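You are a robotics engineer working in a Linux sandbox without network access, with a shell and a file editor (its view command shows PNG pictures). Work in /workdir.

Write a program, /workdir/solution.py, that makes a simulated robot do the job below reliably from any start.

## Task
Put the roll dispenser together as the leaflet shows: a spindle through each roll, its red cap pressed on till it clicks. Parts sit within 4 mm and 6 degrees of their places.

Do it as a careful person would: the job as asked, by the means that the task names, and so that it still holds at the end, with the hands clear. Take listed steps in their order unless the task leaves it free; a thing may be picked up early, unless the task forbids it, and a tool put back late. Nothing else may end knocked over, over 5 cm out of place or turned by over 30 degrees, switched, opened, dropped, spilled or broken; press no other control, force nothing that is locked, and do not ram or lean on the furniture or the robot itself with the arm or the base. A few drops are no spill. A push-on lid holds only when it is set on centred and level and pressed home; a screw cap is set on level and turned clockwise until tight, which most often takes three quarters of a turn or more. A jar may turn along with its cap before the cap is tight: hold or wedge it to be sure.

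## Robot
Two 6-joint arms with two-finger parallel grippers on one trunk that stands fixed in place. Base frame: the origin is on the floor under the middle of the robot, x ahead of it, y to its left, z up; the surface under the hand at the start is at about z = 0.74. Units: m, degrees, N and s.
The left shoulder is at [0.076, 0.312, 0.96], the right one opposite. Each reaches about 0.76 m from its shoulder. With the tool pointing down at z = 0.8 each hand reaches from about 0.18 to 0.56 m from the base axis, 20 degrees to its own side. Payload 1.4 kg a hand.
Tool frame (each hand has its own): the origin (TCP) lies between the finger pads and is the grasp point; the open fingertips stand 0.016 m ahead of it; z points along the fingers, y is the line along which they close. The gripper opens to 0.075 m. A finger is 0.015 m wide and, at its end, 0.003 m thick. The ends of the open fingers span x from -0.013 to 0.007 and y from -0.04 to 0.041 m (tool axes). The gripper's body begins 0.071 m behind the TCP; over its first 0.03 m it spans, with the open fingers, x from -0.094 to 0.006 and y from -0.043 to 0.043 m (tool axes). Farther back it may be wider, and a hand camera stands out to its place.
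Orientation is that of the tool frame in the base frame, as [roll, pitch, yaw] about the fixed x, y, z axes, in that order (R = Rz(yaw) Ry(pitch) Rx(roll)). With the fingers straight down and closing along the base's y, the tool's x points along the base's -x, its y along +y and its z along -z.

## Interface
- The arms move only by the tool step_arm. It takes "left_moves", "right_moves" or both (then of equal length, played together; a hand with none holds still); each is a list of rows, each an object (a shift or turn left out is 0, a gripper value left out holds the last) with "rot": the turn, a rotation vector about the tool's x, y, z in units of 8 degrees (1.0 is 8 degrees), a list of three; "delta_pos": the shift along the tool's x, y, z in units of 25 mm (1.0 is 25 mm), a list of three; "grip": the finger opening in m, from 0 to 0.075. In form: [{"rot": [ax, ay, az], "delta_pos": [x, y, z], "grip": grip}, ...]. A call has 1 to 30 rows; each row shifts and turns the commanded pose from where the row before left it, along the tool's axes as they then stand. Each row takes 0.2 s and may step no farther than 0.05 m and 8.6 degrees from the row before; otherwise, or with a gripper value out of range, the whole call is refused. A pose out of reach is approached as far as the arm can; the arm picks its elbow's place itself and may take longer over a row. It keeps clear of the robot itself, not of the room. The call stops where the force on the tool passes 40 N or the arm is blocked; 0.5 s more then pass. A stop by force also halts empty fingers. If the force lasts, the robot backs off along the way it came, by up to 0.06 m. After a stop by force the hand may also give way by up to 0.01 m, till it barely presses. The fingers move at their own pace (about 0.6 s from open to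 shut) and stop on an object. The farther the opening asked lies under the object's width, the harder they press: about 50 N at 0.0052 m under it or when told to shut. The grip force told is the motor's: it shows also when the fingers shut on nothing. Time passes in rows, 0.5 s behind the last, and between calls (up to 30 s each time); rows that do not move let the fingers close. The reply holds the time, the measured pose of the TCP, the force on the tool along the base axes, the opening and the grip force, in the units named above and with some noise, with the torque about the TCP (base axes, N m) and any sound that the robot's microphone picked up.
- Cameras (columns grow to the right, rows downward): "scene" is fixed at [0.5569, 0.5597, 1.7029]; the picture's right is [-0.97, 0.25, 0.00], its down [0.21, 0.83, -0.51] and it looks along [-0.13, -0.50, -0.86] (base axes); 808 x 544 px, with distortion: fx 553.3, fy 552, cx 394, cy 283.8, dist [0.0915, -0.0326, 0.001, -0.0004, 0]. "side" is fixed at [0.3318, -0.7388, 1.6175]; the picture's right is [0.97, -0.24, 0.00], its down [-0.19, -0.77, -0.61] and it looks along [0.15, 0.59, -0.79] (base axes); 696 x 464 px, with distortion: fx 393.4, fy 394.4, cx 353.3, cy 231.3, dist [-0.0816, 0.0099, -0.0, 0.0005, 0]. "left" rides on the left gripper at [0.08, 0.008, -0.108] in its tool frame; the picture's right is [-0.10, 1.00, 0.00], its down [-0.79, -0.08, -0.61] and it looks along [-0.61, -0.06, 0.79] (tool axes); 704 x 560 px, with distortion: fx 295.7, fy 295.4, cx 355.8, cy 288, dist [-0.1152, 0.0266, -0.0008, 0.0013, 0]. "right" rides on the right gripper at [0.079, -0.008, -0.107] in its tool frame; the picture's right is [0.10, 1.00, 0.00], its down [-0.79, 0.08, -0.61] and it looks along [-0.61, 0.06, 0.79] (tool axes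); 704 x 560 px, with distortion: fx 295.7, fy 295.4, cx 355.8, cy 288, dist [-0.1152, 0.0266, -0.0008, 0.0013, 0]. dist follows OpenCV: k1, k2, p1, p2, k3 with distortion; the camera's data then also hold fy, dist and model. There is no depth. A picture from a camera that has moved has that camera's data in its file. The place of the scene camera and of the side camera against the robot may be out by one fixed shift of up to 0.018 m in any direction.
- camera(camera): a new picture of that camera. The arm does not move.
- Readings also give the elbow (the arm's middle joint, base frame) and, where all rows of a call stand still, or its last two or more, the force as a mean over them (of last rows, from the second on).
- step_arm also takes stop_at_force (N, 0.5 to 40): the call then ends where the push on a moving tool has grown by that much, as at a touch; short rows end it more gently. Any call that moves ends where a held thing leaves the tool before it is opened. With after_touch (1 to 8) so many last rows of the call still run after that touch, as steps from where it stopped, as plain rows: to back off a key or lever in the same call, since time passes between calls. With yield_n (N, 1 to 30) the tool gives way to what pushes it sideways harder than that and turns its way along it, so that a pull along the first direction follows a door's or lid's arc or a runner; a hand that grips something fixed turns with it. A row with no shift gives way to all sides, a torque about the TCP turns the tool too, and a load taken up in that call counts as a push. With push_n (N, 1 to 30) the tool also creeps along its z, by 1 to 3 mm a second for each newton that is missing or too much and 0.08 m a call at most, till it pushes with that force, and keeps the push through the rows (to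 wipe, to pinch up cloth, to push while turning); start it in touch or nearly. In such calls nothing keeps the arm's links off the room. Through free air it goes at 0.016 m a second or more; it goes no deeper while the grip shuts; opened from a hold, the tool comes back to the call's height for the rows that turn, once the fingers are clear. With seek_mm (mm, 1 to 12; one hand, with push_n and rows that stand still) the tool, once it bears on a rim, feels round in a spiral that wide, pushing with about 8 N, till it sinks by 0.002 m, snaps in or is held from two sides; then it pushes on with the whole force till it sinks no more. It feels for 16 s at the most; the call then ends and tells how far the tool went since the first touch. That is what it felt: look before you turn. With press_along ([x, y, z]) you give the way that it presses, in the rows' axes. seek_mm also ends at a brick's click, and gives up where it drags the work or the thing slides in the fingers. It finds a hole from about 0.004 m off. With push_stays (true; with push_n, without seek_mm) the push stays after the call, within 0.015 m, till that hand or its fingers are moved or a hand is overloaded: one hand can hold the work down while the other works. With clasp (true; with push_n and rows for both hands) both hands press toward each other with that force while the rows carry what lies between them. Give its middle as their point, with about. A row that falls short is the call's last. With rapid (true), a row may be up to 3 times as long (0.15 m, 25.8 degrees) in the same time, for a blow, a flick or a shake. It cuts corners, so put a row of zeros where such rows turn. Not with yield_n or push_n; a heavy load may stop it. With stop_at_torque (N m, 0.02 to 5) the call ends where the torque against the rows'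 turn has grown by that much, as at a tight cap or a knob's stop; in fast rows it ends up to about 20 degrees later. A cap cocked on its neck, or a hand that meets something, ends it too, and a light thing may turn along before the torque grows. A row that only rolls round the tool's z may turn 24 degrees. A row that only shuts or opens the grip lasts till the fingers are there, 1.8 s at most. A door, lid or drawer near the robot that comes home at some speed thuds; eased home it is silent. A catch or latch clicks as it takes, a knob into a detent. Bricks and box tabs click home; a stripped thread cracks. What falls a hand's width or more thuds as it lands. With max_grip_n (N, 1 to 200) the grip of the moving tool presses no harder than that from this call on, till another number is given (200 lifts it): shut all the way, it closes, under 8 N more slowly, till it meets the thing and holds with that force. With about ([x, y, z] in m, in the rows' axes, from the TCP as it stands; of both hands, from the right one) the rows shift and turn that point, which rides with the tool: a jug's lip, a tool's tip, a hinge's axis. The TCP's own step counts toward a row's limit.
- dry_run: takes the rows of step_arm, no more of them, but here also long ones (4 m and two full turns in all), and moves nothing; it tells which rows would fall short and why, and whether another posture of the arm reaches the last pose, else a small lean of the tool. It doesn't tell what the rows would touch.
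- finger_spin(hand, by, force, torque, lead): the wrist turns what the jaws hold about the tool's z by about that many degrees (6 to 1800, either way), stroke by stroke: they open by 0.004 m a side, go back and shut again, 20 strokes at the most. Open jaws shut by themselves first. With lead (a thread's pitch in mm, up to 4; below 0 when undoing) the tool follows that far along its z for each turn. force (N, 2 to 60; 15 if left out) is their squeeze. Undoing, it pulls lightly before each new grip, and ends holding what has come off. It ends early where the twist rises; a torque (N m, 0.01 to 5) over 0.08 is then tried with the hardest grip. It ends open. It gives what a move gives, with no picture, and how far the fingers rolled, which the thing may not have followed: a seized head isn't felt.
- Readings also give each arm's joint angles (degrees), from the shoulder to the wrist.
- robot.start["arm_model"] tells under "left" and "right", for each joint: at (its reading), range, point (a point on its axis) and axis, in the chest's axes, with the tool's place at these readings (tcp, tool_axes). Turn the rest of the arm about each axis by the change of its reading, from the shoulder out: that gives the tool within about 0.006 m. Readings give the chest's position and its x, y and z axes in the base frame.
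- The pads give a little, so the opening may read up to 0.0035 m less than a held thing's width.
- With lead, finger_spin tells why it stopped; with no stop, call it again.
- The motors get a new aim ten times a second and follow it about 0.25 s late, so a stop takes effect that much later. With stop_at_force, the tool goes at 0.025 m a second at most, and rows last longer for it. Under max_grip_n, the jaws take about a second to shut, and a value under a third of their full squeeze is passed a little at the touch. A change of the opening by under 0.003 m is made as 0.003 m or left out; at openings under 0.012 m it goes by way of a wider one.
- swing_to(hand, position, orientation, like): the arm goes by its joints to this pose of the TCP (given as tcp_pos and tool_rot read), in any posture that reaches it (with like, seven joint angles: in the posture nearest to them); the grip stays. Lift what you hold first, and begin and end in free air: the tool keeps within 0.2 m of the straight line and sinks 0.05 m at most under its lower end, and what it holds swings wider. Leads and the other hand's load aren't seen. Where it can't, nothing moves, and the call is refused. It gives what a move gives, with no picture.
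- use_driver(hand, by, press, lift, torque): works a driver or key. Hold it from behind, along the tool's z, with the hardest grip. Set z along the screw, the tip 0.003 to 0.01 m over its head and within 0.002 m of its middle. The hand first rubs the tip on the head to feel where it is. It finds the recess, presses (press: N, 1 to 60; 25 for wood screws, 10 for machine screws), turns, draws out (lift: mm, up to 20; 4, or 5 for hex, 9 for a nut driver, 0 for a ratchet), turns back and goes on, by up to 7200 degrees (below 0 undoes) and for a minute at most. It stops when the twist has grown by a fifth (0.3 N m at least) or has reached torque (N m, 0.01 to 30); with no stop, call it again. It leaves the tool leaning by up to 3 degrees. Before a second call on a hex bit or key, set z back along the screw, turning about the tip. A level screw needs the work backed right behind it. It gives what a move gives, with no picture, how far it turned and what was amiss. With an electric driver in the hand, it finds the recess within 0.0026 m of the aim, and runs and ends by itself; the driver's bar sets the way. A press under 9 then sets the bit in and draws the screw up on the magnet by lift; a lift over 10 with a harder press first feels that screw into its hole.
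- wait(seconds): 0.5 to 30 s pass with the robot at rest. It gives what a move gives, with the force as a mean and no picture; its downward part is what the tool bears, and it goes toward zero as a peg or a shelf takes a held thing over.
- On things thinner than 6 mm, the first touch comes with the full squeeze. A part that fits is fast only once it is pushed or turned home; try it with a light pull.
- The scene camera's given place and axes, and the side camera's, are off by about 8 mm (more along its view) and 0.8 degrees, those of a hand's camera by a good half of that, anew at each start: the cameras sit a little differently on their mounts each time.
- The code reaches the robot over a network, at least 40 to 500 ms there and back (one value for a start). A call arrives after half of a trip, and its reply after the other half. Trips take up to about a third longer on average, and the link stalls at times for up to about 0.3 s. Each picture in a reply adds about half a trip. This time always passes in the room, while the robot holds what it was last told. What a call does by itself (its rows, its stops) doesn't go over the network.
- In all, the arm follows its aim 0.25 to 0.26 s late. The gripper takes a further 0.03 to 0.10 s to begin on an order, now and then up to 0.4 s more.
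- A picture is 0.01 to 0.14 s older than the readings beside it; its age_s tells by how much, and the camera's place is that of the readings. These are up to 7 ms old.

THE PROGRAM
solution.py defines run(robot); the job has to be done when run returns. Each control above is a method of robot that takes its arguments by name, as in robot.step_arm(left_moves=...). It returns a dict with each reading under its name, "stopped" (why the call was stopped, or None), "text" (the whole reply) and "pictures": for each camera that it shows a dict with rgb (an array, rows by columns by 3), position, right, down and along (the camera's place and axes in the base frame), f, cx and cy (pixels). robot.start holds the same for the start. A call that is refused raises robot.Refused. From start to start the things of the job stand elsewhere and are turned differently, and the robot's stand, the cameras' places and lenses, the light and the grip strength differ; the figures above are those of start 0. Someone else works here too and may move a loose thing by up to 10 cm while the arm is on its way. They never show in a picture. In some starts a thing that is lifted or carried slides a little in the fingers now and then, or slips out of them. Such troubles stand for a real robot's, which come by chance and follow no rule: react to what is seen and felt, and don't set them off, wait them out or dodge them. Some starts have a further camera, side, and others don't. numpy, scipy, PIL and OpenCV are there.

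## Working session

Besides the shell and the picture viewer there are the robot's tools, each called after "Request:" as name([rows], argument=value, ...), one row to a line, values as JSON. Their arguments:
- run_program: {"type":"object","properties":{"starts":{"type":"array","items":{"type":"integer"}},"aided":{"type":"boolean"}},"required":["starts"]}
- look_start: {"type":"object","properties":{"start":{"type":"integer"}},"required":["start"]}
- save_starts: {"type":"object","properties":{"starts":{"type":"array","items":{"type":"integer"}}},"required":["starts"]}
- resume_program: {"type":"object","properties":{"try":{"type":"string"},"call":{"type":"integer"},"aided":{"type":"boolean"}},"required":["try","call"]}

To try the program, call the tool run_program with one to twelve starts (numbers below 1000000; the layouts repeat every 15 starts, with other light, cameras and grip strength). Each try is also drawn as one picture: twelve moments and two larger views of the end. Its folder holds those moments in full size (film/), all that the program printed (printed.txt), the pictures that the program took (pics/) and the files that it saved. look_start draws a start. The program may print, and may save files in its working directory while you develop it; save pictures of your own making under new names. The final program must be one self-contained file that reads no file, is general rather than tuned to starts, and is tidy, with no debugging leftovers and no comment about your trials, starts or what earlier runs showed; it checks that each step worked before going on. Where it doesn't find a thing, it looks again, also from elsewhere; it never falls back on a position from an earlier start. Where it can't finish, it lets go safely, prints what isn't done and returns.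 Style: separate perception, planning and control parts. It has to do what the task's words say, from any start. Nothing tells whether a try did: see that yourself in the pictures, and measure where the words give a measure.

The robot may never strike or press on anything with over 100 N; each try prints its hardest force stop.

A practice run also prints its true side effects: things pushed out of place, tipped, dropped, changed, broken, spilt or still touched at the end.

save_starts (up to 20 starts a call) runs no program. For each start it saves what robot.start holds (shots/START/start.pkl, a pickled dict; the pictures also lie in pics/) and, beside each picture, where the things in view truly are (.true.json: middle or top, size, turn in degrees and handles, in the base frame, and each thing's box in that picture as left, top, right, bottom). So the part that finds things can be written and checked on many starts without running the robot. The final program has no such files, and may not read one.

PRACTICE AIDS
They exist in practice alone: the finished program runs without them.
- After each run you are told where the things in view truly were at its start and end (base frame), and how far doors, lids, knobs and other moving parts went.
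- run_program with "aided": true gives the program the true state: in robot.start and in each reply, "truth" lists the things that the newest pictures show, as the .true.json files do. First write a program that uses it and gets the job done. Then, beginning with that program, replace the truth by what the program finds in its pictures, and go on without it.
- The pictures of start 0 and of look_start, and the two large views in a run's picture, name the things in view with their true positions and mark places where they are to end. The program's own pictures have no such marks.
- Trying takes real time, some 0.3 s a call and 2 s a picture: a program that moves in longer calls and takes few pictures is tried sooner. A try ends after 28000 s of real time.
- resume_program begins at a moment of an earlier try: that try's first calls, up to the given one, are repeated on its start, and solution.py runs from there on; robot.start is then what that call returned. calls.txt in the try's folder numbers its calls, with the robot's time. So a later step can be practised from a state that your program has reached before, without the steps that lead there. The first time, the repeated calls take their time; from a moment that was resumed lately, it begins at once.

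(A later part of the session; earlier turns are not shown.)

```bash
cd /workdir && wc -l src/*.py && cat src/a_geom.py src/b_kin.py
```

```text
   135 src/a_geom.py
    81 src/b_kin.py
   287 src/c_shape.py
   220 src/d_belief.py
   208 src/e_view.py
   454 src/f_eyes.py
   249 src/g_plan.py
   319 src/h_work.py
   164 src/i_arms.py
   263 src/j_hands.py
   451 src/k_job.py
     2 src/l_run.py
   104 src/x_dev.py
    11 src/y_drop.py
  2948 total
"""Assembles the roll dispenser: three rolls, three spindles, three caps and the guide bar.

The parts of this file: geometry, kinematics, shapes, perception, planning, control, the job.
Lengths are in metres and angles in radians; poses are 4 x 4 matrices in the base frame.
"""
import functools
import itertools
from collections import Counter, namedtuple

import cv2
import numpy as np
from scipy.spatial import ConvexHull, cKDTree
from scipy.spatial.transform import Rotation

# ======================================================================================
# Geometry
# ======================================================================================
MM = 0.001
DEG = np.pi / 180
EX, EY, EZ = np.eye(3)
TABLE = 0.74
norm = np.linalg.norm


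def unit(v):
    v = np.asarray(v, float)
    return v / np.maximum(norm(v, axis=-1, keepdims=True), 1e-12)


def turn(vector):
    """Rotation matrix of a rotation vector."""
    return cv2.Rodrigues(np.asarray(vector, float))[0]


def turn_vector(R):
    return Rotation.from_matrix(R).as_rotvec()


def pose(p=(0, 0, 0), R=None):
    T = np.eye(4)
    T[:3, 3] = p
    if R is not None:
        T[:3, :3] = R
    return T


def spun(vector):
    return pose(R=turn(vector))


HALF_TURN = spun(EZ * np.pi)
BOTH_WAYS = (np.eye(4), HALF_TURN)


def flat_pose(x, y, z, yaw):
    """One pose, or a stack of poses, turned about z alone."""
    x, y, z, yaw = np.broadcast_arrays(x, y, z, yaw)
    T = np.tile(np.eye(4), (*x.shape, 1, 1))
    T[..., :3, 3] = np.stack([x, y, z], -1)
    T[..., 0, :2], T[..., 1, :2] = np.stack([np.cos(yaw), -np.sin(yaw)], -1), np.stack([np.sin(yaw), np.cos(yaw)], -1)
    return T


def inverse(T):
    return pose(-T[:3, :3].T @ T[:3, 3], T[:3, :3].T)


def apply(T, points):
    return np.asarray(points) @ T[:3, :3].T + T[:3, 3]


def shifted(T, shift):
    T = np.array(T)
    T[..., :3, 3] += shift
    return T


def nudged(T, twist):
    """T shifted by twist[:3] and turned about its own origin by twist[3:] (outer axes)."""
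    return pose(T[:3, 3] + twist[:3], turn(twist[3:]) @ T[:3, :3])


def twist_between(A, B):
    """The twist with nudged(A, twist) == B."""
    return np.r_[B[:3, 3] - A[:3, 3], turn_vector(B[:3, :3] @ A[:3, :3].T)]


def twist_turn(R):
    """The matrix that turns both halves of a twist."""
    return np.kron(np.eye(2), R)


def twist_carry(lever):
    """The matrix that gives a rigid body's twist at a point that lies by the lever from its origin."""
    M = np.eye(6)
    M[:3, 3:] = np.cross(np.eye(3), lever).T
    return M


def spread(shift, angle):
    """Covariance of a twist from standard deviations in mm and degrees (one or three of each)."""
    return np.diag(np.r_[np.ones(3) * shift * MM, np.ones(3) * angle * DEG] ** 2)


def heading(T):
    return np.arctan2(T[1, 0], T[0, 0])


def levelled(T):
    """A round thing's pose, rolled about its x axis till its y axis is level."""
    across = np.cross(EZ, T[:3, 0])
    if norm(across) < 0.05:
        return T
    return pose(T[:3, 3], np.c_[T[:3, 0], unit(across), np.cross(T[:3, 0], unit(across))])


def wrap(angle, period=2 * np.pi):
    return (angle + period / 2) % period - period / 2


def ramp(value, low, high):
    return np.clip((value - low) / (high - low), 0, 1)


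def lattice(*axes):
    return np.array(list(itertools.product(*axes)), float)


def line_of_poses(A, B, step, angle_step=6 * DEG):
    """Evenly spaced poses from A (left out) to B."""
    twist = twist_between(A, B)
    count = max(1, int(np.ceil(max(norm(twist[:3]) / step, norm(twist[3:]) / angle_step))))
    return [nudged(A, twist * k / count) for k in range(1, count + 1)]


# ======================================================================================
# Kinematics
# ======================================================================================
SIDE = {'left': 1.0, 'right': -1.0}
HANDS = tuple(SIDE)
OTHER = {'left': 'right', 'right': 'left'}
SHOULDER_OFFSET, UPPER_ARM, FOREARM, WRIST_DROP = 0.02, 0.264, (0.245, 0.06), 0.074
ELBOW_KINK = np.arctan2(FOREARM[1], FOREARM[0])
WRIST_IN_TOOL = np.array([-0.044, 0.0, -0.1663])
TOOL_DOWN = np.diag([-1.0, 1.0, -1.0])
JOINT_LOW = np.array([-110, -60, 2, -88, -88, -118]) * DEG
JOINT_HIGH = np.array([110, 118, 175, 88, 88, 118]) * DEG
JOINT_STIFFNESS = np.array([200.0, 200.0, 200.0, 11.0, 11.0, 11.0])
ARM_RADIUS, OPEN = 0.045, 0.075


def shoulder(hand):
    return np.array([0.06, 0.3 * SIDE[hand], 0.96])


def chain(q):
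    """The tool's pose, and a point on and the direction of each joint's axis, seen from the shoulder."""
    R = turn(EZ * q[0])
    pitch_axis = R[:, 1]
    points = [np.zeros(3), R[:, 0] * SHOULDER_OFFSET]
    R = R @ turn(EY * q[1])
    points.append(points[-1] + R[:, 2] * UPPER_ARM)
    R = R @ turn(EY * (q[2] - np.pi / 2))
    points.append(points[-1] + R[:, 0] * FOREARM[0] + R[:, 2] * FOREARM[1])
    R = R @ turn(EY * (q[3] - np.pi / 2))
    wrist, yaw_axis = points[-1] - R[:, 2] * WRIST_DROP, R[:, 0]
    R = R @ turn(EX * q[4])
    roll_axis = R[:, 2]
    R = R @ turn(EZ * q[5]) @ TOOL_DOWN
    axes = [EZ, pitch_axis, pitch_axis, pitch_axis, yaw_axis, roll_axis]
    return pose(wrist - R @ WRIST_IN_TOOL, R), np.array(points + [wrist, wrist]), np.array(axes)


def solve_joints(T):
    """Joint angles for one pose or a stack of poses seen from the shoulder (elbow straight if too far)."""
    R = T[..., :3, :3]
    w = T[..., :3, 3] + R @ WRIST_IN_TOOL
    q1 = np.arctan2(w[..., 1], w[..., 0])
    out = np.stack([np.cos(q1), np.sin(q1), 0 * q1], -1)
    up = -R[..., :, 2]
    q5 = np.arcsin(np.clip(-(up * np.cross(EZ, out)).sum(-1), -1, 1))
    lean = np.arctan2((up * out).sum(-1), up[..., 2])
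    yaw_axis = out * np.cos(lean)[..., None] - EZ * np.sin(lean)[..., None]
    q6 = np.arctan2((-R[..., :, 0] * np.cross(up, yaw_axis)).sum(-1), (-R[..., :, 0] * yaw_axis).sum(-1))
    r = np.hypot(w[..., 0], w[..., 1]) - SHOULDER_OFFSET + WRIST_DROP * np.sin(lean)
    z = w[..., 2] + WRIST_DROP * np.cos(lean)
    fore = np.hypot(*FOREARM)
    bend = np.arccos(np.clip((r * r + z * z - UPPER_ARM ** 2 - fore ** 2) / (2 * UPPER_ARM * fore), -1, 1))
    q2 = np.arctan2(r, z) - np.arctan2(fore * np.sin(bend), UPPER_ARM + fore * np.cos(bend))
    q3 = bend + ELBOW_KINK
    return np.stack([q1, q2, q3, lean + np.pi - q2 - q3, q5, q6], -1)


def joint_room(q):
    """How far the joints stay from their limits and the elbow from being straight."""
    return np.minimum(np.minimum(q - JOINT_LOW, JOINT_HIGH - q).min(-1), (q[..., 2] - ELBOW_KINK - 14 * DEG) / 2)


def mount_gap(tools):
    """Roughly how far the hand stays, at each of the poses, from the platform and the arms' feet."""
    corners = np.array([(104, 0, -116), (0, 45, -85), (0, -45, -85), (-94, 45, -85), (-94, -45, -85), (-44, 0, -166)])
    x, y, z = np.moveaxis(tools[..., :3, :3] @ corners.T * MM + tools[..., :3, 3:], -2, 0)
    gaps = np.maximum(np.minimum(np.maximum(x - 0.17, z - 0.86), x - 0.11), np.abs(y) - 0.44)
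    return (gaps - (0, 0, 0, 0, 0, 0.04)).min(-1)


def arm_balls(points):
    """Centres of balls that cover an arm down to its wrist."""
    return np.vstack([np.linspace(a, b, count) for a, b, count in zip(points[1:], points[2:], (6, 6, 3))])


def tool_turn(azimuth=0.0, lean=0.0, spin=0.0):
    """Fingers down, spun about their axis, then leant outward along the given azimuth."""
    return turn(EZ * azimuth) @ turn(EY * -lean) @ turn(EZ * spin) @ TOOL_DOWN
```

```bash
cd /workdir && cat src/c_shape.py src/d_belief.py
```

```text
# ======================================================================================
# Shapes of the parts and of the gripper (drawn in mm)
# ======================================================================================
PALE, GREY, STEEL, DARK, RED, GREEN, BROWN, BLUE = range(8)
Outline = namedtuple('Outline', 'point tangent outward colour')


class Shape:
    """Convex pieces (for hiding and for clearance) and the edges that a camera can see."""

    def __init__(self, spacing=3.0):
        self.spacing = spacing * MM
        self.corners, self.creases, self.tubes, self.patches = [], [], [], []

    def bulk(self, corners):
        """A convex piece whose edges are not looked for."""
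        self.corners.append(np.array(corners, float) * MM)
        return self

    def hull(self, corners, colour):
        """A convex piece with sharp edges."""
        corners = self.bulk(corners).corners[-1]
        planes = self.planes_of(corners)
        touches = np.abs(corners @ planes[:, :3].T + planes[:, 3]) < 1e-7
        for i, j in itertools.combinations(range(len(corners)), 2):
            normals = planes[touches[i] & touches[j], :3]
            if len(normals) == 2 and normals[0] @ normals[1] < 0.9:
                for point in self.along(corners[i], corners[j]):
                    self.creases.append((point, unit(corners[j] - corners[i]), *normals, np.zeros(3), colour, True))
        return self

    def prism(self, xs, section, colour):
        return self.hull([(x, y, z) for x in xs for y, z in section], colour)

    def turned(self, profile, T=np.eye(4)):
        """A round piece about T's x axis: (x, radius, colour from there on), outside to the left of the line."""
        colours = [entry[2] for entry in profile]
        profile = np.array([entry[:2] for entry in profile], float) * MM
        steps = unit(np.diff(profile, axis=0))
        normals = np.c_[-steps[:, 1], steps[:, 0]]
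        origin, axis = T[:3, 3], T[:3, 0]

        def spokes(count):
            angles = np.arange(count) * 2 * np.pi / count
            return np.outer(np.cos(angles), T[:3, 1]) + np.outer(np.sin(angles), T[:3, 2])
        for k, (x, r) in enumerate(profile[1:-1]):
            colour, away = colours[k + 1], np.zeros(3)
            if normals[k] @ normals[k + 1] > 0.999:
                colour, away = (colours[k], axis) if colour == GREY else (colour, -axis)
            for spoke in spokes(20 if r < 7 * MM and colour != STEEL else 36):
                before, after = normals[k:k + 2] @ [axis, spoke]
                point = origin + x * axis + r * spoke
                self.creases.append((point, np.cross(axis, spoke), before, after, away, colour, False))
        for (x0, r0), (x1, r1), colour in zip(profile, profile[1:], colours):
            if r0 == r1 and x1 > x0:
                self.tubes.append((self.along(origin + x0 * axis, origin + x1 * axis), axis, r0, colour))
        widest = profile[profile[:, 1] == profile[:, 1].max()][[0, -1]]
        return self.bulk(np.vstack([origin + x * axis + r * spokes(12) for x, r in widest]) / MM)

    def patch(self, xs, ys, zs, colour):
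        """Points inside the thing that show this colour from all sides."""
        self.patches.append((lattice(xs, ys, zs) * MM, colour))
        return self

    def along(self, a, b):
        count = max(1, int(norm(b - a) / self.spacing + 0.37))
        return a + np.outer((np.arange(count) + 0.5) / count, b - a)

    @staticmethod
    def planes_of(corners):
        planes = ConvexHull(corners).equations
        return planes[np.unique(planes.round(6) + 0.0, axis=0, return_index=True)[1]]

    def done(self):
        """Packs the pieces into one array and drops the edges where two of them join."""
        planes = [self.planes_of(corners) for corners in self.corners]
        self.planes = np.array([np.resize(p, (max(map(len, planes)), 4)) for p in planes])
        self.low, self.high = np.vstack(self.corners).min(0), np.vstack(self.corners).max(0)
        if self.creases:
            point, tangent, n1, n2, away, colour, may_join = (np.array(c) for c in zip(*self.creases))
            apart = 0.3 * MM * unit(n1 - n2)
            keep = ~may_join | (np.minimum(self.distance(point + apart), self.distance(point - apart)) > -0.05 * MM)
            self.creases = [c[keep] for c in (point, tangent, n1, n2, away, colour)]
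        return self

    def skin(self, spacing):
        """Points on the pieces' faces, about this far apart."""
        points = []
        for corners in self.corners:
            for face in corners[ConvexHull(corners).simplices]:
                count = int(norm(face - np.roll(face, 1, 0), axis=1).max() / spacing * 1.5) + 2
                shares = lattice(*[np.linspace(0, 1, count)] * 2)
                shares = shares[shares.sum(1) < 1.001]
                points.append(face[0] + shares @ (face[1:] - face[0]))
        points = np.vstack(self.corners + points)
        first = np.unique(np.round(points / spacing), axis=0, return_index=True)[1]
        return np.unique(np.vstack(self.corners + [points[first]]), axis=0)

    def distance(self, points):
        """Distance of points from the nearest piece (never too large; below zero inside)."""
        flat = self.planes.reshape(-1, 4)
        heights = flat[:, :3] @ points.T + flat[:, 3:]
        return heights.reshape(*self.planes.shape[:2], len(points)).max(1).min(0)

    def hides(self, points, eye, grown=-0.3 * MM):
        """Which points lie behind a piece as seen from the eye."""
        rays = eye - points
        cuts = (np.array([self.low - 3 * MM, self.high + 3 * MM])[:, None] - points) / np.where(rays == 0, 1e-9, rays)
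        hidden = np.maximum(cuts.min(0).max(1), 0) < np.minimum(cuts.max(0).min(1), 1)
        flat = self.planes.reshape(-1, 4)
        size = (hidden.sum(), *self.planes.shape[:2])
        height = (points[hidden] @ flat[:, :3].T + flat[:, 3] - grown).reshape(size)
        slope = (rays[hidden] @ flat[:, :3].T).reshape(size)
        cut = -height / np.where(np.abs(slope) < 1e-9, 1e-9, slope)
        enter = np.where(slope <= -1e-9, cut, 0).max(2)
        leave = np.where(slope > -1e-9, cut, 1).min(2)
        hidden[hidden] = (np.maximum(enter, 0) < leave).any(1)
        return hidden

    def outline(self, eye):
        """The edge points that show from the eye; outward leads off their colour, and is zero for mere folds."""
        point, tangent, n1, n2, away, colour = self.creases
        view = unit(eye - point)
        facing = np.sort(np.c_[(view * n1).sum(1), (view * n2).sum(1)])
        rim = facing[:, 0] < 0
        seen = np.where(rim, facing[:, 1] > 0.05, (facing[:, 0] > 0.1) & (colour != DARK) & (colour != STEEL))
        parts = [(point[seen], tangent[seen], (unit(n1 + n2) * rim[:, None] + away)[seen], colour[seen])]
        for centres, axis, radius, colour in self.tubes:
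            toward = eye - centres[0] - axis * (axis @ (eye - centres[0]))
            ratio = radius / norm(toward)
            for sign in (1, -1) if ratio < 0.9 else ():
                out = ratio * unit(toward) + sign * np.sqrt(1 - ratio ** 2) * np.cross(axis, unit(toward))
                same = np.ones((len(centres), 1))
                parts.append((centres + radius * out, same * axis, same * out, np.full(len(centres), colour)))
        edges = Outline(*(np.concatenate(c) for c in zip(*parts)))
        return subset(edges, ~self.hides(edges.point, eye))


def subset(edges, keep):
    return Outline(*(column[keep] for column in edges))


class Assembly:
    """A shape with the parts that sit on it, given as (shape, pose)."""

    def __init__(self, base, parts):
        self.parts, self.patches, self.corners = [(base, np.eye(4)), *parts], base.patches, base.corners

    def outline(self, eye):
        outlines = []
        for part in self.parts:
            shape, T = part
            point, tangent, outward, colour = shape.outline(apply(inverse(T), eye))
            edges = Outline(apply(T, point), tangent @ T[:3, :3].T, outward @ T[:3, :3].T, colour)
            for other, back in [(other[0], inverse(other[1])) for other in self.parts if other is not part]:
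                edges = subset(edges, ~other.hides(apply(back, edges.point), apply(back, eye), 0.0))
            outlines.append(edges)
        return Outline(*map(np.concatenate, zip(*outlines)))


UPRIGHT = turn(EY * -np.pi / 2)
CRADLES = (0.076, 0.016, -0.044)
AXIS_HEIGHT, WALL, PLATE_TOP, PEG_ROW = 0.0355, 0.113, 0.013, -0.089
REST_SLOTS = [pose((0.011, y, 0.021)) for y in (-0.06, 0.0, 0.06)]
SPINDLE_HALF, KNOB_FACE, CAP_HALF = 0.133, 0.111, 0.012


def on_axis(cradle, x=0.0, up=0.0):
    """A pose on a cradle's axis, in the frame's own axes."""
    return pose((x, CRADLES[cradle], AXIS_HEIGHT + up))


def frame_shape():
    """Origin under the plate's middle, x toward the knobs, y away from the pegs."""
    shape = Shape(4.0).hull(lattice((-113, 113), (-104, 104), (0, 13)), GREY)
    ends = [-74] + [y / MM + d for y in CRADLES[::-1] for d in (-7.5, 7.5)] + [104]
    for side in (1, -1):
        xs = (side * 105, side * 113)
        shape.hull(lattice(xs, (-74, 104), (13, 28.4)), GREY)
        for a, b in zip(ends[::2], ends[1::2]):
            shape.prism(xs, [(a, 28.4), (b, 28.4), (b, 54), (b - 4, 58), (a + 4, 58), (a, 54)], GREY)
        peg = pose((side * 0.09, PEG_ROW, 0), UPRIGHT)
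        shape.turned([(13, 4, GREY), (28, 4, GREY), (31, 2.3, GREY), (31, 0, GREY)], peg)
        for y in CRADLES:
            rail = [(y / MM + side * d, z) for d, z in [(9.5, 13), (20, 24.1), (24.1, 24.1), (13, 13)]]
            shape.prism((-80, 80), rail, GREY)
    shape.patch((-107, 0, 107), range(-60, 101, 32), [12], PALE)
    return shape.patch(range(-99, 100, 33), [-95], [12], PALE).done()


def roll_shape(colour):
    """A card core, and a pale label with two green stripes round the middle."""
    wrapper = GREY if colour == PALE else colour
    label = [(-25.3, 22, GREY), (-23, 22, GREEN), (-20, 22, GREY), (20, 22, GREEN), (23, 22, GREY), (25.3, 22, wrapper)]
    profile = [(-70, 12, BROWN), (-100, 12, BROWN), (-100, 22, wrapper), *(label[1:-1] if colour == PALE else label),
               (100, 22, wrapper), (100, 12, BROWN), (70, 12, BROWN)]
    return Shape().turned(profile).patch((-92, -65, -38, 38, 65, 92), (-14, 14), [0], colour).done()


def with_spindle(shape, T):
    """x points from the tip to the knob."""
    shaft = [(-133, 0), (-133, 3.1), (-128.4, 6), (111, 6)]
    knob = [(111, 6), (111, 12.6), (112, 13.6), (132, 13.6), (133, 12.6), (133, 0)]
    return shape.turned([(x, r, STEEL) for x, r in shaft], T).turned([(x, r, DARK) for x, r in knob], T)


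def spindle_shape():
    shape = with_spindle(Shape(), np.eye(4))
    return shape.patch(range(-125, 101, 25), [0], [0], GREY).patch((117, 127), (-7, 7), [0], DARK).done()


def cap_shape():
    """x points out of the bore."""
    profile = [(-12, 0), (-12, 12), (-10.2, 13.8), (12, 13.8), (12, 0)]
    return Shape().turned([(x, r, RED) for x, r in profile]).patch((-8, 8), (-9, 0, 9), [0], RED).done()


def bar_shape():
    shape = Shape(4.0).hull(lattice((-110, 110), (-10, 10), (-11, 11)), GREY)
    for x, side in itertools.product((-0.09, 0.09), (1, -1)):
        hole = pose((x, 0, 0), turn(EY * side * np.pi / 2))
        shape.turned([(11, 6, GREY), (11, 5, GREY), (6, 5, GREY)], hole).corners.pop()
    return shape.patch(range(-105, 106, 30), (-5, 5), [0], GREY).done()


@functools.lru_cache(maxsize=None)
def rest_shape(loaded=False):
    """Origin under the board's middle; the spindles lie along x, in three pairs of V blocks."""
    shape = Shape(4.0).hull(lattice((-100, 100), (-80, 80), (0, 5)), BROWN)
    for x, y, side in itertools.product((-80, 80), (-60, 0, 60), (1, -1)):
        section = [(2, 5), (2, 15), (12, 24), (16, 22), (16, 5)]
        shape.bulk([(x + dx, y + side * dy, z) for dx in (-6, 6) for dy, z in section])
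    shape.patch(range(-90, 91, 45), (-75, -30, 30, 75), [5], BROWN)
    if loaded:
        for slot in REST_SLOTS:
            with_spindle(shape, slot)
        shape.patch((128, 138), (-60, 0, 60), [21], DARK).patch(range(-110, 111, 55), (-60, 0, 60), [21], GREY)
    return shape.done()


def leaflet_shape():
    """Origin under the middle of the sheet's lower edge, y to the back."""
    shape = Shape(8.0).prism((-210, 210), [(0, 0), (1, 0), (151, 265), (150, 265)], PALE)
    shape.bulk([(x, y, z) for x in (-205, 205) for y, z in [(10, 0), (193, 0), (128, 212)]])
    shape.patch(range(-200, 201, 50), [4], [7], PALE).patch((-203, 203), [45], [80], PALE)
    return shape.patch(range(-200, 201, 50), [-12], [0], BLUE).patch((-222, 222), [0], [0], BLUE).done()


@functools.lru_cache(maxsize=None)
def mount_shape():
    """The robot's platform, with its pole and the arms' feet, in the base frame."""
    shape = Shape().bulk(lattice((-80, 170), (-440, 440), (800, 860)))
    for x, y, top in ((60, 300, 1000), (60, -300, 1000), (-25, 0, 1700)):
        shape.bulk(lattice((x - 38, x + 38), (y - 38, y + 38), (860, top)))
    return shape.done()


FINGER_FRONT = [(6.1, 23.0, -48), (6.1, 14.6, -28), (5.3, 7.6, -9), (6, 4.9, 4), (6, 2.7, 16), (6, 0, 16)]
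FINGER_BACK = [(-5.4, 0, 16), (-21.8, 0.15, -3), (-40.5, 1.6, -23)]


@functools.lru_cache(maxsize=None)
def gripper_shape(opening):
    """The hand in the tool frame with its camera as the last piece; opening in whole mm."""
    sections = [(16, -6, 2.7), (-9, -28, 7.6), (-30, -48, 15.5), (-50, -92, 24), (-72, -94, 24)]
    shape = Shape()
    for side, pair in itertools.product((1, -1), zip(sections, sections[1:])):
        shape.bulk([(x, side * (opening / 2 + y), z) for z, back, thick in pair for x in (back, 6) for y in (0, thick)])
    shape.bulk(lattice((-94, 8), (-45, 45), (-101, -72))).bulk(lattice((-10, 8), (-45, 45), (-72, -63)))
    shape.bulk([(-44 + 34 * np.cos(a), 34 * np.sin(a), z) for a in np.arange(8) * np.pi / 4 for z in (-101, -170)])
    return shape.bulk([*lattice([-12], (-6, 6), (-138, -120)), *lattice((66, 104), (-24, 24), (-138, -94))]).done()


class FingerEdges:
    """The fingers' silhouette, which shows a hand's camera where it sits on the hand."""

    def __init__(self, opening):
        line = np.array(FINGER_FRONT + FINGER_BACK) * MM + EY * opening / 2
        pairs = [(a * (1, side, 1), b * (1, side, 1), side) for side in (1, -1) for a, b in zip(line, line[1:])]
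        self.parts = [(p, unit(b - a), side) for a, b, side in pairs for p in Shape(2.0).along(a, b)]

    def outline(self, eye):
        point, tangent, side = (np.array(c) for c in zip(*self.parts))
        outward = unit(np.cross(tangent, eye - point)) * side[:, None]
        return Outline(point, tangent, outward, np.full(len(point), DARK))


# ======================================================================================
# Perception: the estimate of where everything is
# ======================================================================================
ROLLS = ('green roll', 'white roll', 'brown roll')
SPINDLES = ('spindle 1', 'spindle 2', 'spindle 3')
CAPS = ('cap 1', 'cap 2', 'cap 3')
PARTS = (*ROLLS, 'bar', *SPINDLES, *CAPS)
THINGS = ('leaflet', 'frame', 'rest', *PARTS)
FIXED_CAMERAS = ('scene', 'side')
ARM_SLACK = spread(0.9, 0.13)


def make_shapes():
    return {'frame': frame_shape(), 'rest': rest_shape(), 'bar': bar_shape(), 'leaflet': leaflet_shape(),
            **dict(zip(ROLLS, map(roll_shape, (GREEN, PALE, BROWN)))),
            **dict.fromkeys(SPINDLES, spindle_shape()), **dict.fromkeys(CAPS, cap_shape())}


def stance(name):
    """How a thing lies on the table, as its pose over the origin."""
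    if name in SPINDLES:
        return pose((0, 0, TABLE + 0.010), turn(EY * -1.8 * DEG))
    return pose((0, 0, TABLE + (0.022 if name in ROLLS else 0.0137 if name in CAPS else 0.011 if name == 'bar' else 0)))


def lying(shift, yaw):
    """Covariance of a thing on the table whose place (mm) and turn (degrees) are uncertain."""
    return spread((shift, shift, 0.4), (0.15, 0.15, yaw))


def tumbled(T):
    """Covariance of a long thing that may lie aslant on other things."""
    axes = np.kron(np.diag((1, 0)), np.eye(3)) + np.kron(np.diag((0, 1)), levelled(T)[:3, :3])
    return axes @ spread((12, 12, 14), (20, 10, 6)) @ axes.T


def grip_play(local, shift, angle):
    """Covariance of a held thing that may have slid and turned about the grasp point."""
    carry = twist_carry(local[:3, 3])
    return carry @ spread(shift, angle) @ carry.T


class Belief:
    """A tree of uncertain poses with one joint covariance (an iterated Kalman filter).

    Each arm has a shoulder, offsets of its joints' readings, some slack at the tool, which is
    forgotten as the arm moves, and a camera. A thing hangs on the table, a hand or another thing.
    """

    def __init__(self):
        names = [f'{part} {hand}' for hand in HANDS for part in ('shoulder', 'joints', 'camera')]
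        names += [*HANDS, *THINGS, *(f'camera {name}' for name in FIXED_CAMERAS)]
        self.slot = {name: slice(6 * k, 6 * k + 6) for k, name in enumerate(names)}
        self.cov = np.zeros((6 * len(names),) * 2)
        self.parent, self.local, self.read_joints, self.lost_at = {}, {}, {}, {}
        self.table_top, self.mouth_votes, self.fallen = None, dict.fromkeys(CAPS, 0.0), {}
        self.opening = dict.fromkeys(HANDS, OPEN)
        self.shapes = make_shapes()
        for hand in HANDS:
            self.put(f'shoulder {hand}', None, pose(shoulder(hand)), spread(3, 0.4))
            self.put(f'joints {hand}', f'shoulder {hand}', np.zeros(6), np.eye(6) * (2.2 * DEG) ** 2)
            self.put(hand, f'joints {hand}', np.eye(4), ARM_SLACK)

    def put(self, name, parent, local, cov):
        """Sets a pose anew, with its covariance in the parent's axes."""
        slot = self.slot[name]
        self.parent[name], self.local[name] = parent, local
        self.cov[slot], self.cov[:, slot] = 0, 0
        self.cov[slot, slot] = cov

    def snapshot(self):
        return dict(self.parent), dict(self.local), self.cov.copy()

    def restore(self, snapshot):
        self.parent, self.local, self.cov = (part.copy() for part in snapshot)

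    def loosen(self, name, cov):
        self.cov[self.slot[name], self.slot[name]] += cov

    def forget(self, name):
        """What hangs on a forgotten thing is known again once that is found."""
        if self.knows(name):
            self.lost_at[name] = self.pose(name)[:3, 3]
        self.parent.pop(name, None)
        self.mouth_votes[name] = 0.0

    def let_fall(self, name):
        """Notes where a part fell; till it is grasped again, it may lie anyhow."""
        self.forget(name)
        if name in PARTS and name in self.lost_at:
            self.fallen[name] = self.lost_at[name]

    def play(self, name, wide):
        """How far a thing may have crept since it was last seen or, if wide, have been nudged."""
        if self.parent[name] is None:
            return lying(12 if name == 'frame' else 8, 5) if wide else spread((0.2, 0.2, 0.05), (0.02, 0.02, 0.08))
        if self.parent[name] in HANDS:
            return grip_play(self.local[name], *(((7, 0.5, 5), (1.5, 7, 1)) if wide else ((0.4, 0.1, 0.4), (0.1, 0.4, 0.1))))
        if wide:
            return spread((5, 0.5, 0.5), 0.3) if name in (*ROLLS, 'bar') else spread((10, 2, 2), 1.0)
        return spread((0.5, 0.1, 0.1), 0.05)

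    def grasped(self, name, hand):
        """The closing jaws centre a thing between them and square it to their faces."""
        T = self.relative(name, hand)[0]
        self.fallen.pop(name, None)
        if name != 'frame':
            along, across = unit(T[:3, 0] * (1, 0, 1)), EY if T[1, 1] > 0 else -EY
            T = pose(T[:3, 3] * (1, 0, 1), np.c_[along, across, np.cross(along, across)])
        self.put(name, hand, T, grip_play(T, (1.5, 0.5, 1.5), (0.7, 1.0, 0.5)))

    def laid_down(self, name):
        T = self.pose(name)
        self.put(name, None, flat_pose(*T[:2, 3], 0, heading(T)) @ stance(name), lying(3, 2))

    def seated(self, names, cradle):
        """The one of these things that sits on a cradle's axis, or None."""
        for name in names:
            if self.parent.get(name) == 'frame':
                if norm(self.local[name][1:3, 3] - (CRADLES[cradle], AXIS_HEIGHT)) < (0.006 if name in ROLLS else 0.025):
                    return name
        return None

    def load(self, hand):
        """The thing that the hand carries, or None."""
        return next(iter(self.children(hand)), None)

    def knows(self, name):
        return name is None or name in self.parent and self.knows(self.parent[name])

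    def known(self):
        return [name for name in THINGS if self.knows(name)]

    def children(self, name):
        return [child for child in self.known() if self.parent[child] == name]

    def set_reading(self, hand, tool):
        """Takes the tool's pose as the motors tell it."""
        q = solve_joints(shifted(tool, -shoulder(hand)))
        way = norm((q - self.read_joints.get(hand, q)) * (1, 1, 1, 0.5, 0.5, 0.2))
        self.read_joints[hand] = q
        if way > 0.1 * DEG:
            kept, slot = 0.9 * np.exp(-way / 0.25), self.slot[hand]
            self.local[hand] = nudged(np.eye(4), kept * twist_between(np.eye(4), self.local[hand]))
            self.cov[slot] *= kept
            self.cov[:, slot] *= kept
            self.loosen(hand, (1 - kept ** 2) * ARM_SLACK)
            self.loosen(f'joints {hand}', np.eye(6) * min(way, 0.5) * (0.04 * DEG) ** 2)

    def joints(self, hand):
        return self.read_joints[hand] + self.local[f'joints {hand}']

    def step(self, name):
        """A pose in its parent's frame, and the twist of it that each of its six states gives."""
        if not name.startswith('joints'):
            return self.local[name], np.eye(6)
        T, points, axes = chain(self.joints(name.split()[1]))
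        return T, np.vstack([np.cross(axes, T[:3, 3] - points).T, axes.T])

    def pose(self, name):
        return np.eye(4) if name is None else self.pose(self.parent[name]) @ self.step(name)[0]

    def locate(self, name):
        """A pose in the base frame, and its twist as a linear function of the state."""
        if name is None:
            return np.eye(4), np.zeros((6, len(self.cov)))
        outer, J = self.locate(self.parent[name])
        local, own = self.step(name)
        T = outer @ local
        J = twist_carry(T[:3, 3] - outer[:3, 3]) @ J
        J[:, self.slot[name]] += twist_turn(outer[:3, :3]) @ own
        return T, J

    def relative(self, name, base):
        """The same, seen from another pose of the tree."""
        (T, J), (B, K) = self.locate(name), self.locate(base)
        return inverse(B) @ T, twist_turn(B[:3, :3].T) @ (J - twist_carry(T[:3, 3] - B[:3, 3]) @ K)

    def expected(self, name, base):
        T, H = self.relative(name, base)
        return T, H @ self.cov @ H.T

    def surprise(self, name, camera, sighting):
        """Squared Mahalanobis distance of a sighting from what is expected."""
        T, cov = self.expected(name, camera)
        miss = sighting.weights @ twist_between(T, sighting.pose) + sighting.rest
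        return miss @ np.linalg.solve(sighting.weights @ cov @ sighting.weights.T + np.eye(6), miss)

    def learn(self, name, camera, sighting):
        before, change = dict(self.local), np.zeros(len(self.cov))
        for _ in range(3):
            T, H = self.relative(name, camera)
            H = sighting.weights @ H
            miss = sighting.weights @ twist_between(T, sighting.pose) + sighting.rest
            gain = np.linalg.solve(H @ self.cov @ H.T + np.eye(6), H @ self.cov).T
            change = gain @ (miss + H @ change)
            for key, value in before.items():
                step = change[self.slot[key]]
                self.local[key] = value + step if value.ndim == 1 else nudged(value, step)
        self.cov -= gain @ H @ self.cov
        self.cov = (self.cov + self.cov.T) / 2

    # ---- the arms as they truly stand ----
    def joints_for(self, hand, tools):
        """True joint angles that bring the tool to these poses, and the room that they leave."""
        tools = np.asarray(tools)
        q = solve_joints(inverse(self.pose(f'shoulder {hand}')) @ tools @ inverse(self.local[hand]))
        room = np.minimum(joint_room(q - self.local[f'joints {hand}']), (q[..., 2] - ELBOW_KINK - 10 * DEG) / 2)
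        return q, np.minimum(room, (mount_gap(tools) - 5 * MM) * 0.4 * DEG / MM)

    def tool_at(self, hand, q):
        return self.pose(f'shoulder {hand}') @ chain(q)[0] @ self.local[hand]

    def balls(self, hand, q):
        return apply(self.pose(f'shoulder {hand}'), arm_balls(chain(q)[1]))

    def gripper(self, hand):
        return gripper_shape(round(self.opening[hand] / MM))
```

```bash
cd /workdir && cat src/e_view.py
```

```text
# ======================================================================================
# Perception: fitting a shape to a picture
# ======================================================================================
# A fitted pose with its weights and what is left of its error; how many edge points were sought, the parts of them
# that matched and that have the right colour, the evidence in all, the part of the shape in view, and the match at
# the edges that run across its length.
Sighting = namedtuple('Sighting', 'pose weights rest count matched coloured evidence share ends')


class View:
    """One picture: its lens, maps of how well each pixel suits each colour, and where the robot hides it."""

    def __init__(self, picture, table_tone=None):
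        self.focus = np.array([picture['f'], picture.get('fy', picture['f'])])
        self.centre = np.array([picture['cx'], picture['cy']])
        self.distortion = np.r_[picture.get('dist', []), np.zeros(5)][:5]
        rgb = cv2.GaussianBlur(picture['rgb'].astype(np.float32), (0, 0), 0.7)
        self.size = np.array(rgb.shape[1::-1])
        self.red = rgb[..., 0]
        self.contrast = rgb - 0.6 * rgb.mean(2, keepdims=True)
        red, green, blue = np.log(cv2.GaussianBlur(rgb, (0, 0), 0.7) + 4).transpose(2, 0, 1)
        tones = np.dstack([red - blue, red + blue - 2 * green, (red + green + blue) / 3])
        self.table_tone = self.find_table(tones, table_tone)
        warm, pink, light = (tones - self.table_tone.astype(np.float32)).transpose(2, 0, 1)
        plain = ramp(warm, 0.05, 0.16) * ramp(warm, 0.75, 0.5) * ramp(np.abs(pink), 0.45, 0.25)
        self.colours = np.array([
            plain * ramp(light, -0.3, 0.1),
            plain * ramp(light, -0.9, -0.5),
            plain,
            ramp(light, -0.35, -0.7) * ramp(np.abs(pink), 0.5, 0.3) * ramp(warm, 0.9, 0.6) * ramp(warm, 0, 0.1),
            ramp(pink, 0.25, 0.55) * ramp(warm, 0.4, 0.7),
            ramp(pink, -0.5, -0.9) * ramp(warm + pink, 0.1, -0.3),
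            ramp(warm, 0.5, 0.75) * ramp(pink, 0.35, 0.15) * ramp(warm + pink, 0.2, 0.45),
            ramp(warm, 0.16, 0.08) * ramp(np.abs(pink), 0.16, 0.08) * ramp(light, -0.8, -0.5)])
        self.open = np.pad(np.ones(self.size[::-1] - 8, np.uint8), 4)

    @staticmethod
    def find_table(tones, guess):
        """The table is the bluest large surface."""
        tones = tones[::4, ::4].reshape(-1, 3)
        tones = tones[tones[:, 2] > 3.7]
        tone = np.median(tones[tones[:, 0] <= np.percentile(tones[:, 0], 12)], 0) if guess is None else guess
        for _ in range(3):
            near = norm(tones[:, :2] - tone[:2], axis=1) < 0.07
            if near.mean() > 0.04:
                tone = np.median(tones[near], 0)
        return tone

    def project(self, points):
        """Pixels of points in the camera's frame; far outside the picture for what the lens can't see."""
        flat = points[..., :2] / np.maximum(points[..., 2:], 1e-3)
        x, y = flat[..., :1], flat[..., 1:]
        k1, k2, p1, p2, k3 = self.distortion
        r2 = np.minimum(x * x + y * y, 3.0)
        bent = flat * (1 + r2 * (k1 + r2 * (k2 + r2 * k3)) + 2 * (p1 * y + p2 * x)) + r2 * (p2, p1)
        return bent * self.focus + self.centre

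    def cover(self, points, margin=3):
        """Marks the convex hull of the points as hidden."""
        points = points[points[:, 2] > 0.02]
        if len(points) > 2:
            hull = cv2.convexHull(np.clip(self.project(points), -3000, 3000).astype(np.int32))
            cv2.fillConvexPoly(self.open, hull, 0)
            cv2.polylines(self.open, [hull], True, 0, 2 * margin + 1)

    def index(self, pixels):
        pixels = np.clip(pixels + 0.5, 0, self.size - 1).astype(np.int32)
        return pixels[..., 1], pixels[..., 0]

    def shows(self, pixels):
        return self.open[self.index(pixels)] > 0

    def suits(self, pixels, colour):
        return self.colours[(colour, *self.index(pixels))]

    def redness(self, pixels):
        return self.red[self.index(pixels)] + 1

    def sample(self, pixels):
        pixels = pixels.astype(np.float32)
        return cv2.remap(self.contrast, pixels, None, cv2.INTER_LINEAR, borderMode=cv2.BORDER_REPLICATE)


class Fitter:
    """Finds the pose, in the camera's frame, that lays a shape's edges on those of a picture."""

    def __init__(self, view, shape, others=()):
        self.view, self.shape, self.others = view, shape, others
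        self.random, self.whole = np.random.default_rng(0), 1

    def in_plain_view(self, points):
        plain = self.view.shows(self.view.project(points))
        for shape, other in self.others:
            back = inverse(other)
            plain &= ~shape.hides(apply(back, points), back[:3, 3], 2 * MM)
        return plain

    def shows_patch(self, T, number):
        points, colour = self.shape.patches[number]
        pixels = self.view.project(apply(T, points))
        return (self.view.suits(pixels, colour) * self.view.shows(pixels)).mean() > 0.4

    def visible(self, T):
        """The edges that neither point at the camera nor lie behind other things."""
        eye = inverse(T)[:3, 3]
        edges = self.shape.outline(eye)
        keep = norm(np.cross(edges.tangent, unit(edges.point - eye)), axis=1) > 0.3
        self.whole = keep.sum()
        for shape, other in self.others:
            back = inverse(other)
            keep[keep] = ~shape.hides(apply(back @ T, edges.point[keep]), back[:3, 3], 0.0)
        return subset(edges, keep & (apply(T, edges.point)[:, 2] > 0.03))

    def laid(self, edges, T):
        """Pixels, outward normals, the pixels' change with a twist, and pixels to a metre."""
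        points = apply(T, edges.point)
        pixels = self.view.project(points)
        lens = (self.view.project(points[:, None] + 1e-5 * np.eye(3)) - pixels[:, None]).transpose(0, 2, 1) / 1e-5
        along = unit(np.einsum('nij,nj->ni', lens, edges.tangent @ T[:3, :3].T))
        normals = along[:, ::-1] * (-1, 1)
        facing = np.einsum('ni,nij,nj->n', normals, lens, edges.outward @ T[:3, :3].T)
        J = np.concatenate([lens, np.cross((points - T[:3, 3])[:, None], lens)], 2)
        return pixels, normals * np.where(facing < 0, -1, 1)[:, None], J, self.view.focus[0] / points[:, 2]

    def scatter(self, T, cov):
        """Tries many poses drawn from the prior, in ever narrower rounds, by the colours along the outline.

        Points that alone pin down some way of moving, as at the end of a long thing, weigh the more.
        """
        view, edges = self.view, self.visible(T)
        edges = subset(edges, (np.abs(view.project(apply(T, edges.point)) - view.centre) < view.size * 0.6).all(1))
        rim = edges.outward.any(1)
        edges = subset(edges, np.argsort(self.random.random(len(rim)) * np.where(rim, 1, 3))[:180])
        if len(edges.point) < 8:
            return T
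        rim = edges.outward.any(1)
        values, vectors = np.linalg.eigh(cov)
        root = vectors * np.sqrt(np.maximum(values, 0))
        centre, width = np.zeros(6), 1.3
        for _ in range(6):
            pixels, normals, J, scale = self.laid(edges, nudged(T, root @ centre))
            across = np.einsum('ni,nik->nk', normals, J @ root)
            blur = width * np.percentile(norm(across, axis=1), 80)
            if blur < 0.9:
                break
            weight = (across @ np.linalg.inv(across.T @ across + 30 * np.eye(6)) * across).sum(1)
            weight = 0.6 * weight / weight.sum() + 0.4 / len(weight)
            draws = self.random.normal(size=(1500 if blur > 6 else 500, 6)) * width
            tried = pixels + (draws @ (J @ root).reshape(-1, 6).T).reshape(len(draws), -1, 2)
            step = normals * np.clip(np.minimum(blur / 2, 4 * MM * scale), 2, 8)[:, None]
            gain = rim * (view.suits(tried - step, edges.colour) - view.suits(tried + step, edges.colour))
            if blur < 8:
                jump = np.abs(view.sample(tried + 1.2 * normals) - view.sample(tried - 1.2 * normals)).sum(2)
                gain = gain + 0.6 * jump / (jump + 15)
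            score = (gain * view.shows(tried)) @ weight - 0.002 * ((centre + draws) ** 2).sum(1)
            best = np.argsort(-score)[:8]
            best = best[norm((tried[best] - tried[best[0]]).mean(1), axis=1) < blur / 2]
            centre, width = centre + draws[best].mean(0), width * 0.42
        return nudged(T, root @ centre)

    def find_edges(self, edges, pixels, normals, reach):
        """How far along each normal the likeliest edge lies, and how clear it is."""
        offsets = np.arange(-reach - 1, reach + 1.01, 0.5)
        line = pixels[:, None] + normals[:, None] * offsets[:, None]
        aside = (normals[:, ::-1] * (1, -1))[:, None]
        profile = sum(self.view.sample(line + k * aside) for k in (-1, 0, 1)) / 3
        slope = norm(profile[:, 2:] - profile[:, :-2], axis=2)
        middle, line, offsets = slope[:, 1:-1], line[:, 2:-2], offsets[2:-2]
        colour, step = edges.colour[:, None], 2 * normals[:, None]
        sides = self.view.suits(line - step, colour) - self.view.suits(line + step, colour)
        score = middle / (middle + 4) * (1 + 0.7 * sides * edges.outward.any(1)[:, None])
        score *= np.exp(-(offsets / reach) ** 2) * ((middle >= slope[:, 2:]) & (middle > slope[:, :-2]) & (middle > 1.8))
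        rows, best = np.arange(len(pixels)), score.argmax(1)
        a, b, c = (slope[rows, best + k] for k in range(3))
        return offsets[best] + 0.25 * (a - c) / np.minimum(a - 2 * b + c, -1e-6), (score.max(1) > 0) * np.minimum(b / 6, 1)

    def fit(self, expected, cov, floor=spread(0.25, 0.1)):
        """The sighting nearest to the expected pose, or None where too little of the shape is in view."""
        cov = cov + spread(0.3, 0.15)
        T, stiffness = self.scatter(expected, cov), np.linalg.inv(cov)
        for turn_number, reach in enumerate((4, 3, 2, 2)):
            if turn_number % 2 == 0:
                edges = self.visible(T)
                edges = subset(edges, self.view.shows(self.view.project(apply(T, edges.point))))
                if len(edges.point) < 10:
                    return None
            pixels, normals, J, scale = self.laid(edges, T)
            J = np.einsum('ni,nik->nk', normals, J)
            offsets, clear = self.find_edges(edges, pixels, normals, reach)
            noise = 0.5 * np.sqrt(max(1.0, clear.sum() / 50))
            step, strayed = np.zeros(6), twist_between(expected, T)
            for _ in range(5):
                weight = clear / (1 + ((offsets - J @ step) / (0.35 * reach)) ** 2) ** 2 / noise ** 2
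                step = np.linalg.solve(J.T * weight @ J + stiffness, J.T * weight @ offsets - stiffness @ strayed)
            T = nudged(T, step)
        misses, rim = offsets - J @ step, edges.outward.any(1)
        swell = rim * np.hypot(0.3, 0.25 * MM * scale)
        packed = np.linalg.qr(np.c_[J, swell, misses] * np.sqrt(weight)[:, None], mode='r')[:6]
        A, bias, rest = packed[:, :6], packed[:, 6], packed[:, 7]
        whiten = np.linalg.inv(np.linalg.cholesky(np.eye(6) + np.outer(bias, bias) + A @ floor @ A.T))
        hits = (clear > 0) & (np.abs(misses) < 1.1)
        inside = self.view.suits(pixels - 2.5 * normals, edges.colour)[rim]
        ends = hits[rim & (np.abs(J[:, :3] @ T[:3, 0]) > 0.35 * scale)]
        return Sighting(T, whiten @ A, whiten @ rest, len(hits), hits.mean(), inside.mean() if rim.any() else 0.0,
                        (clear * hits).sum() - 0.6 * (~hits).sum(), len(hits) / self.whole,
                        ends.mean() if len(ends) >= 8 else 1.0)
```

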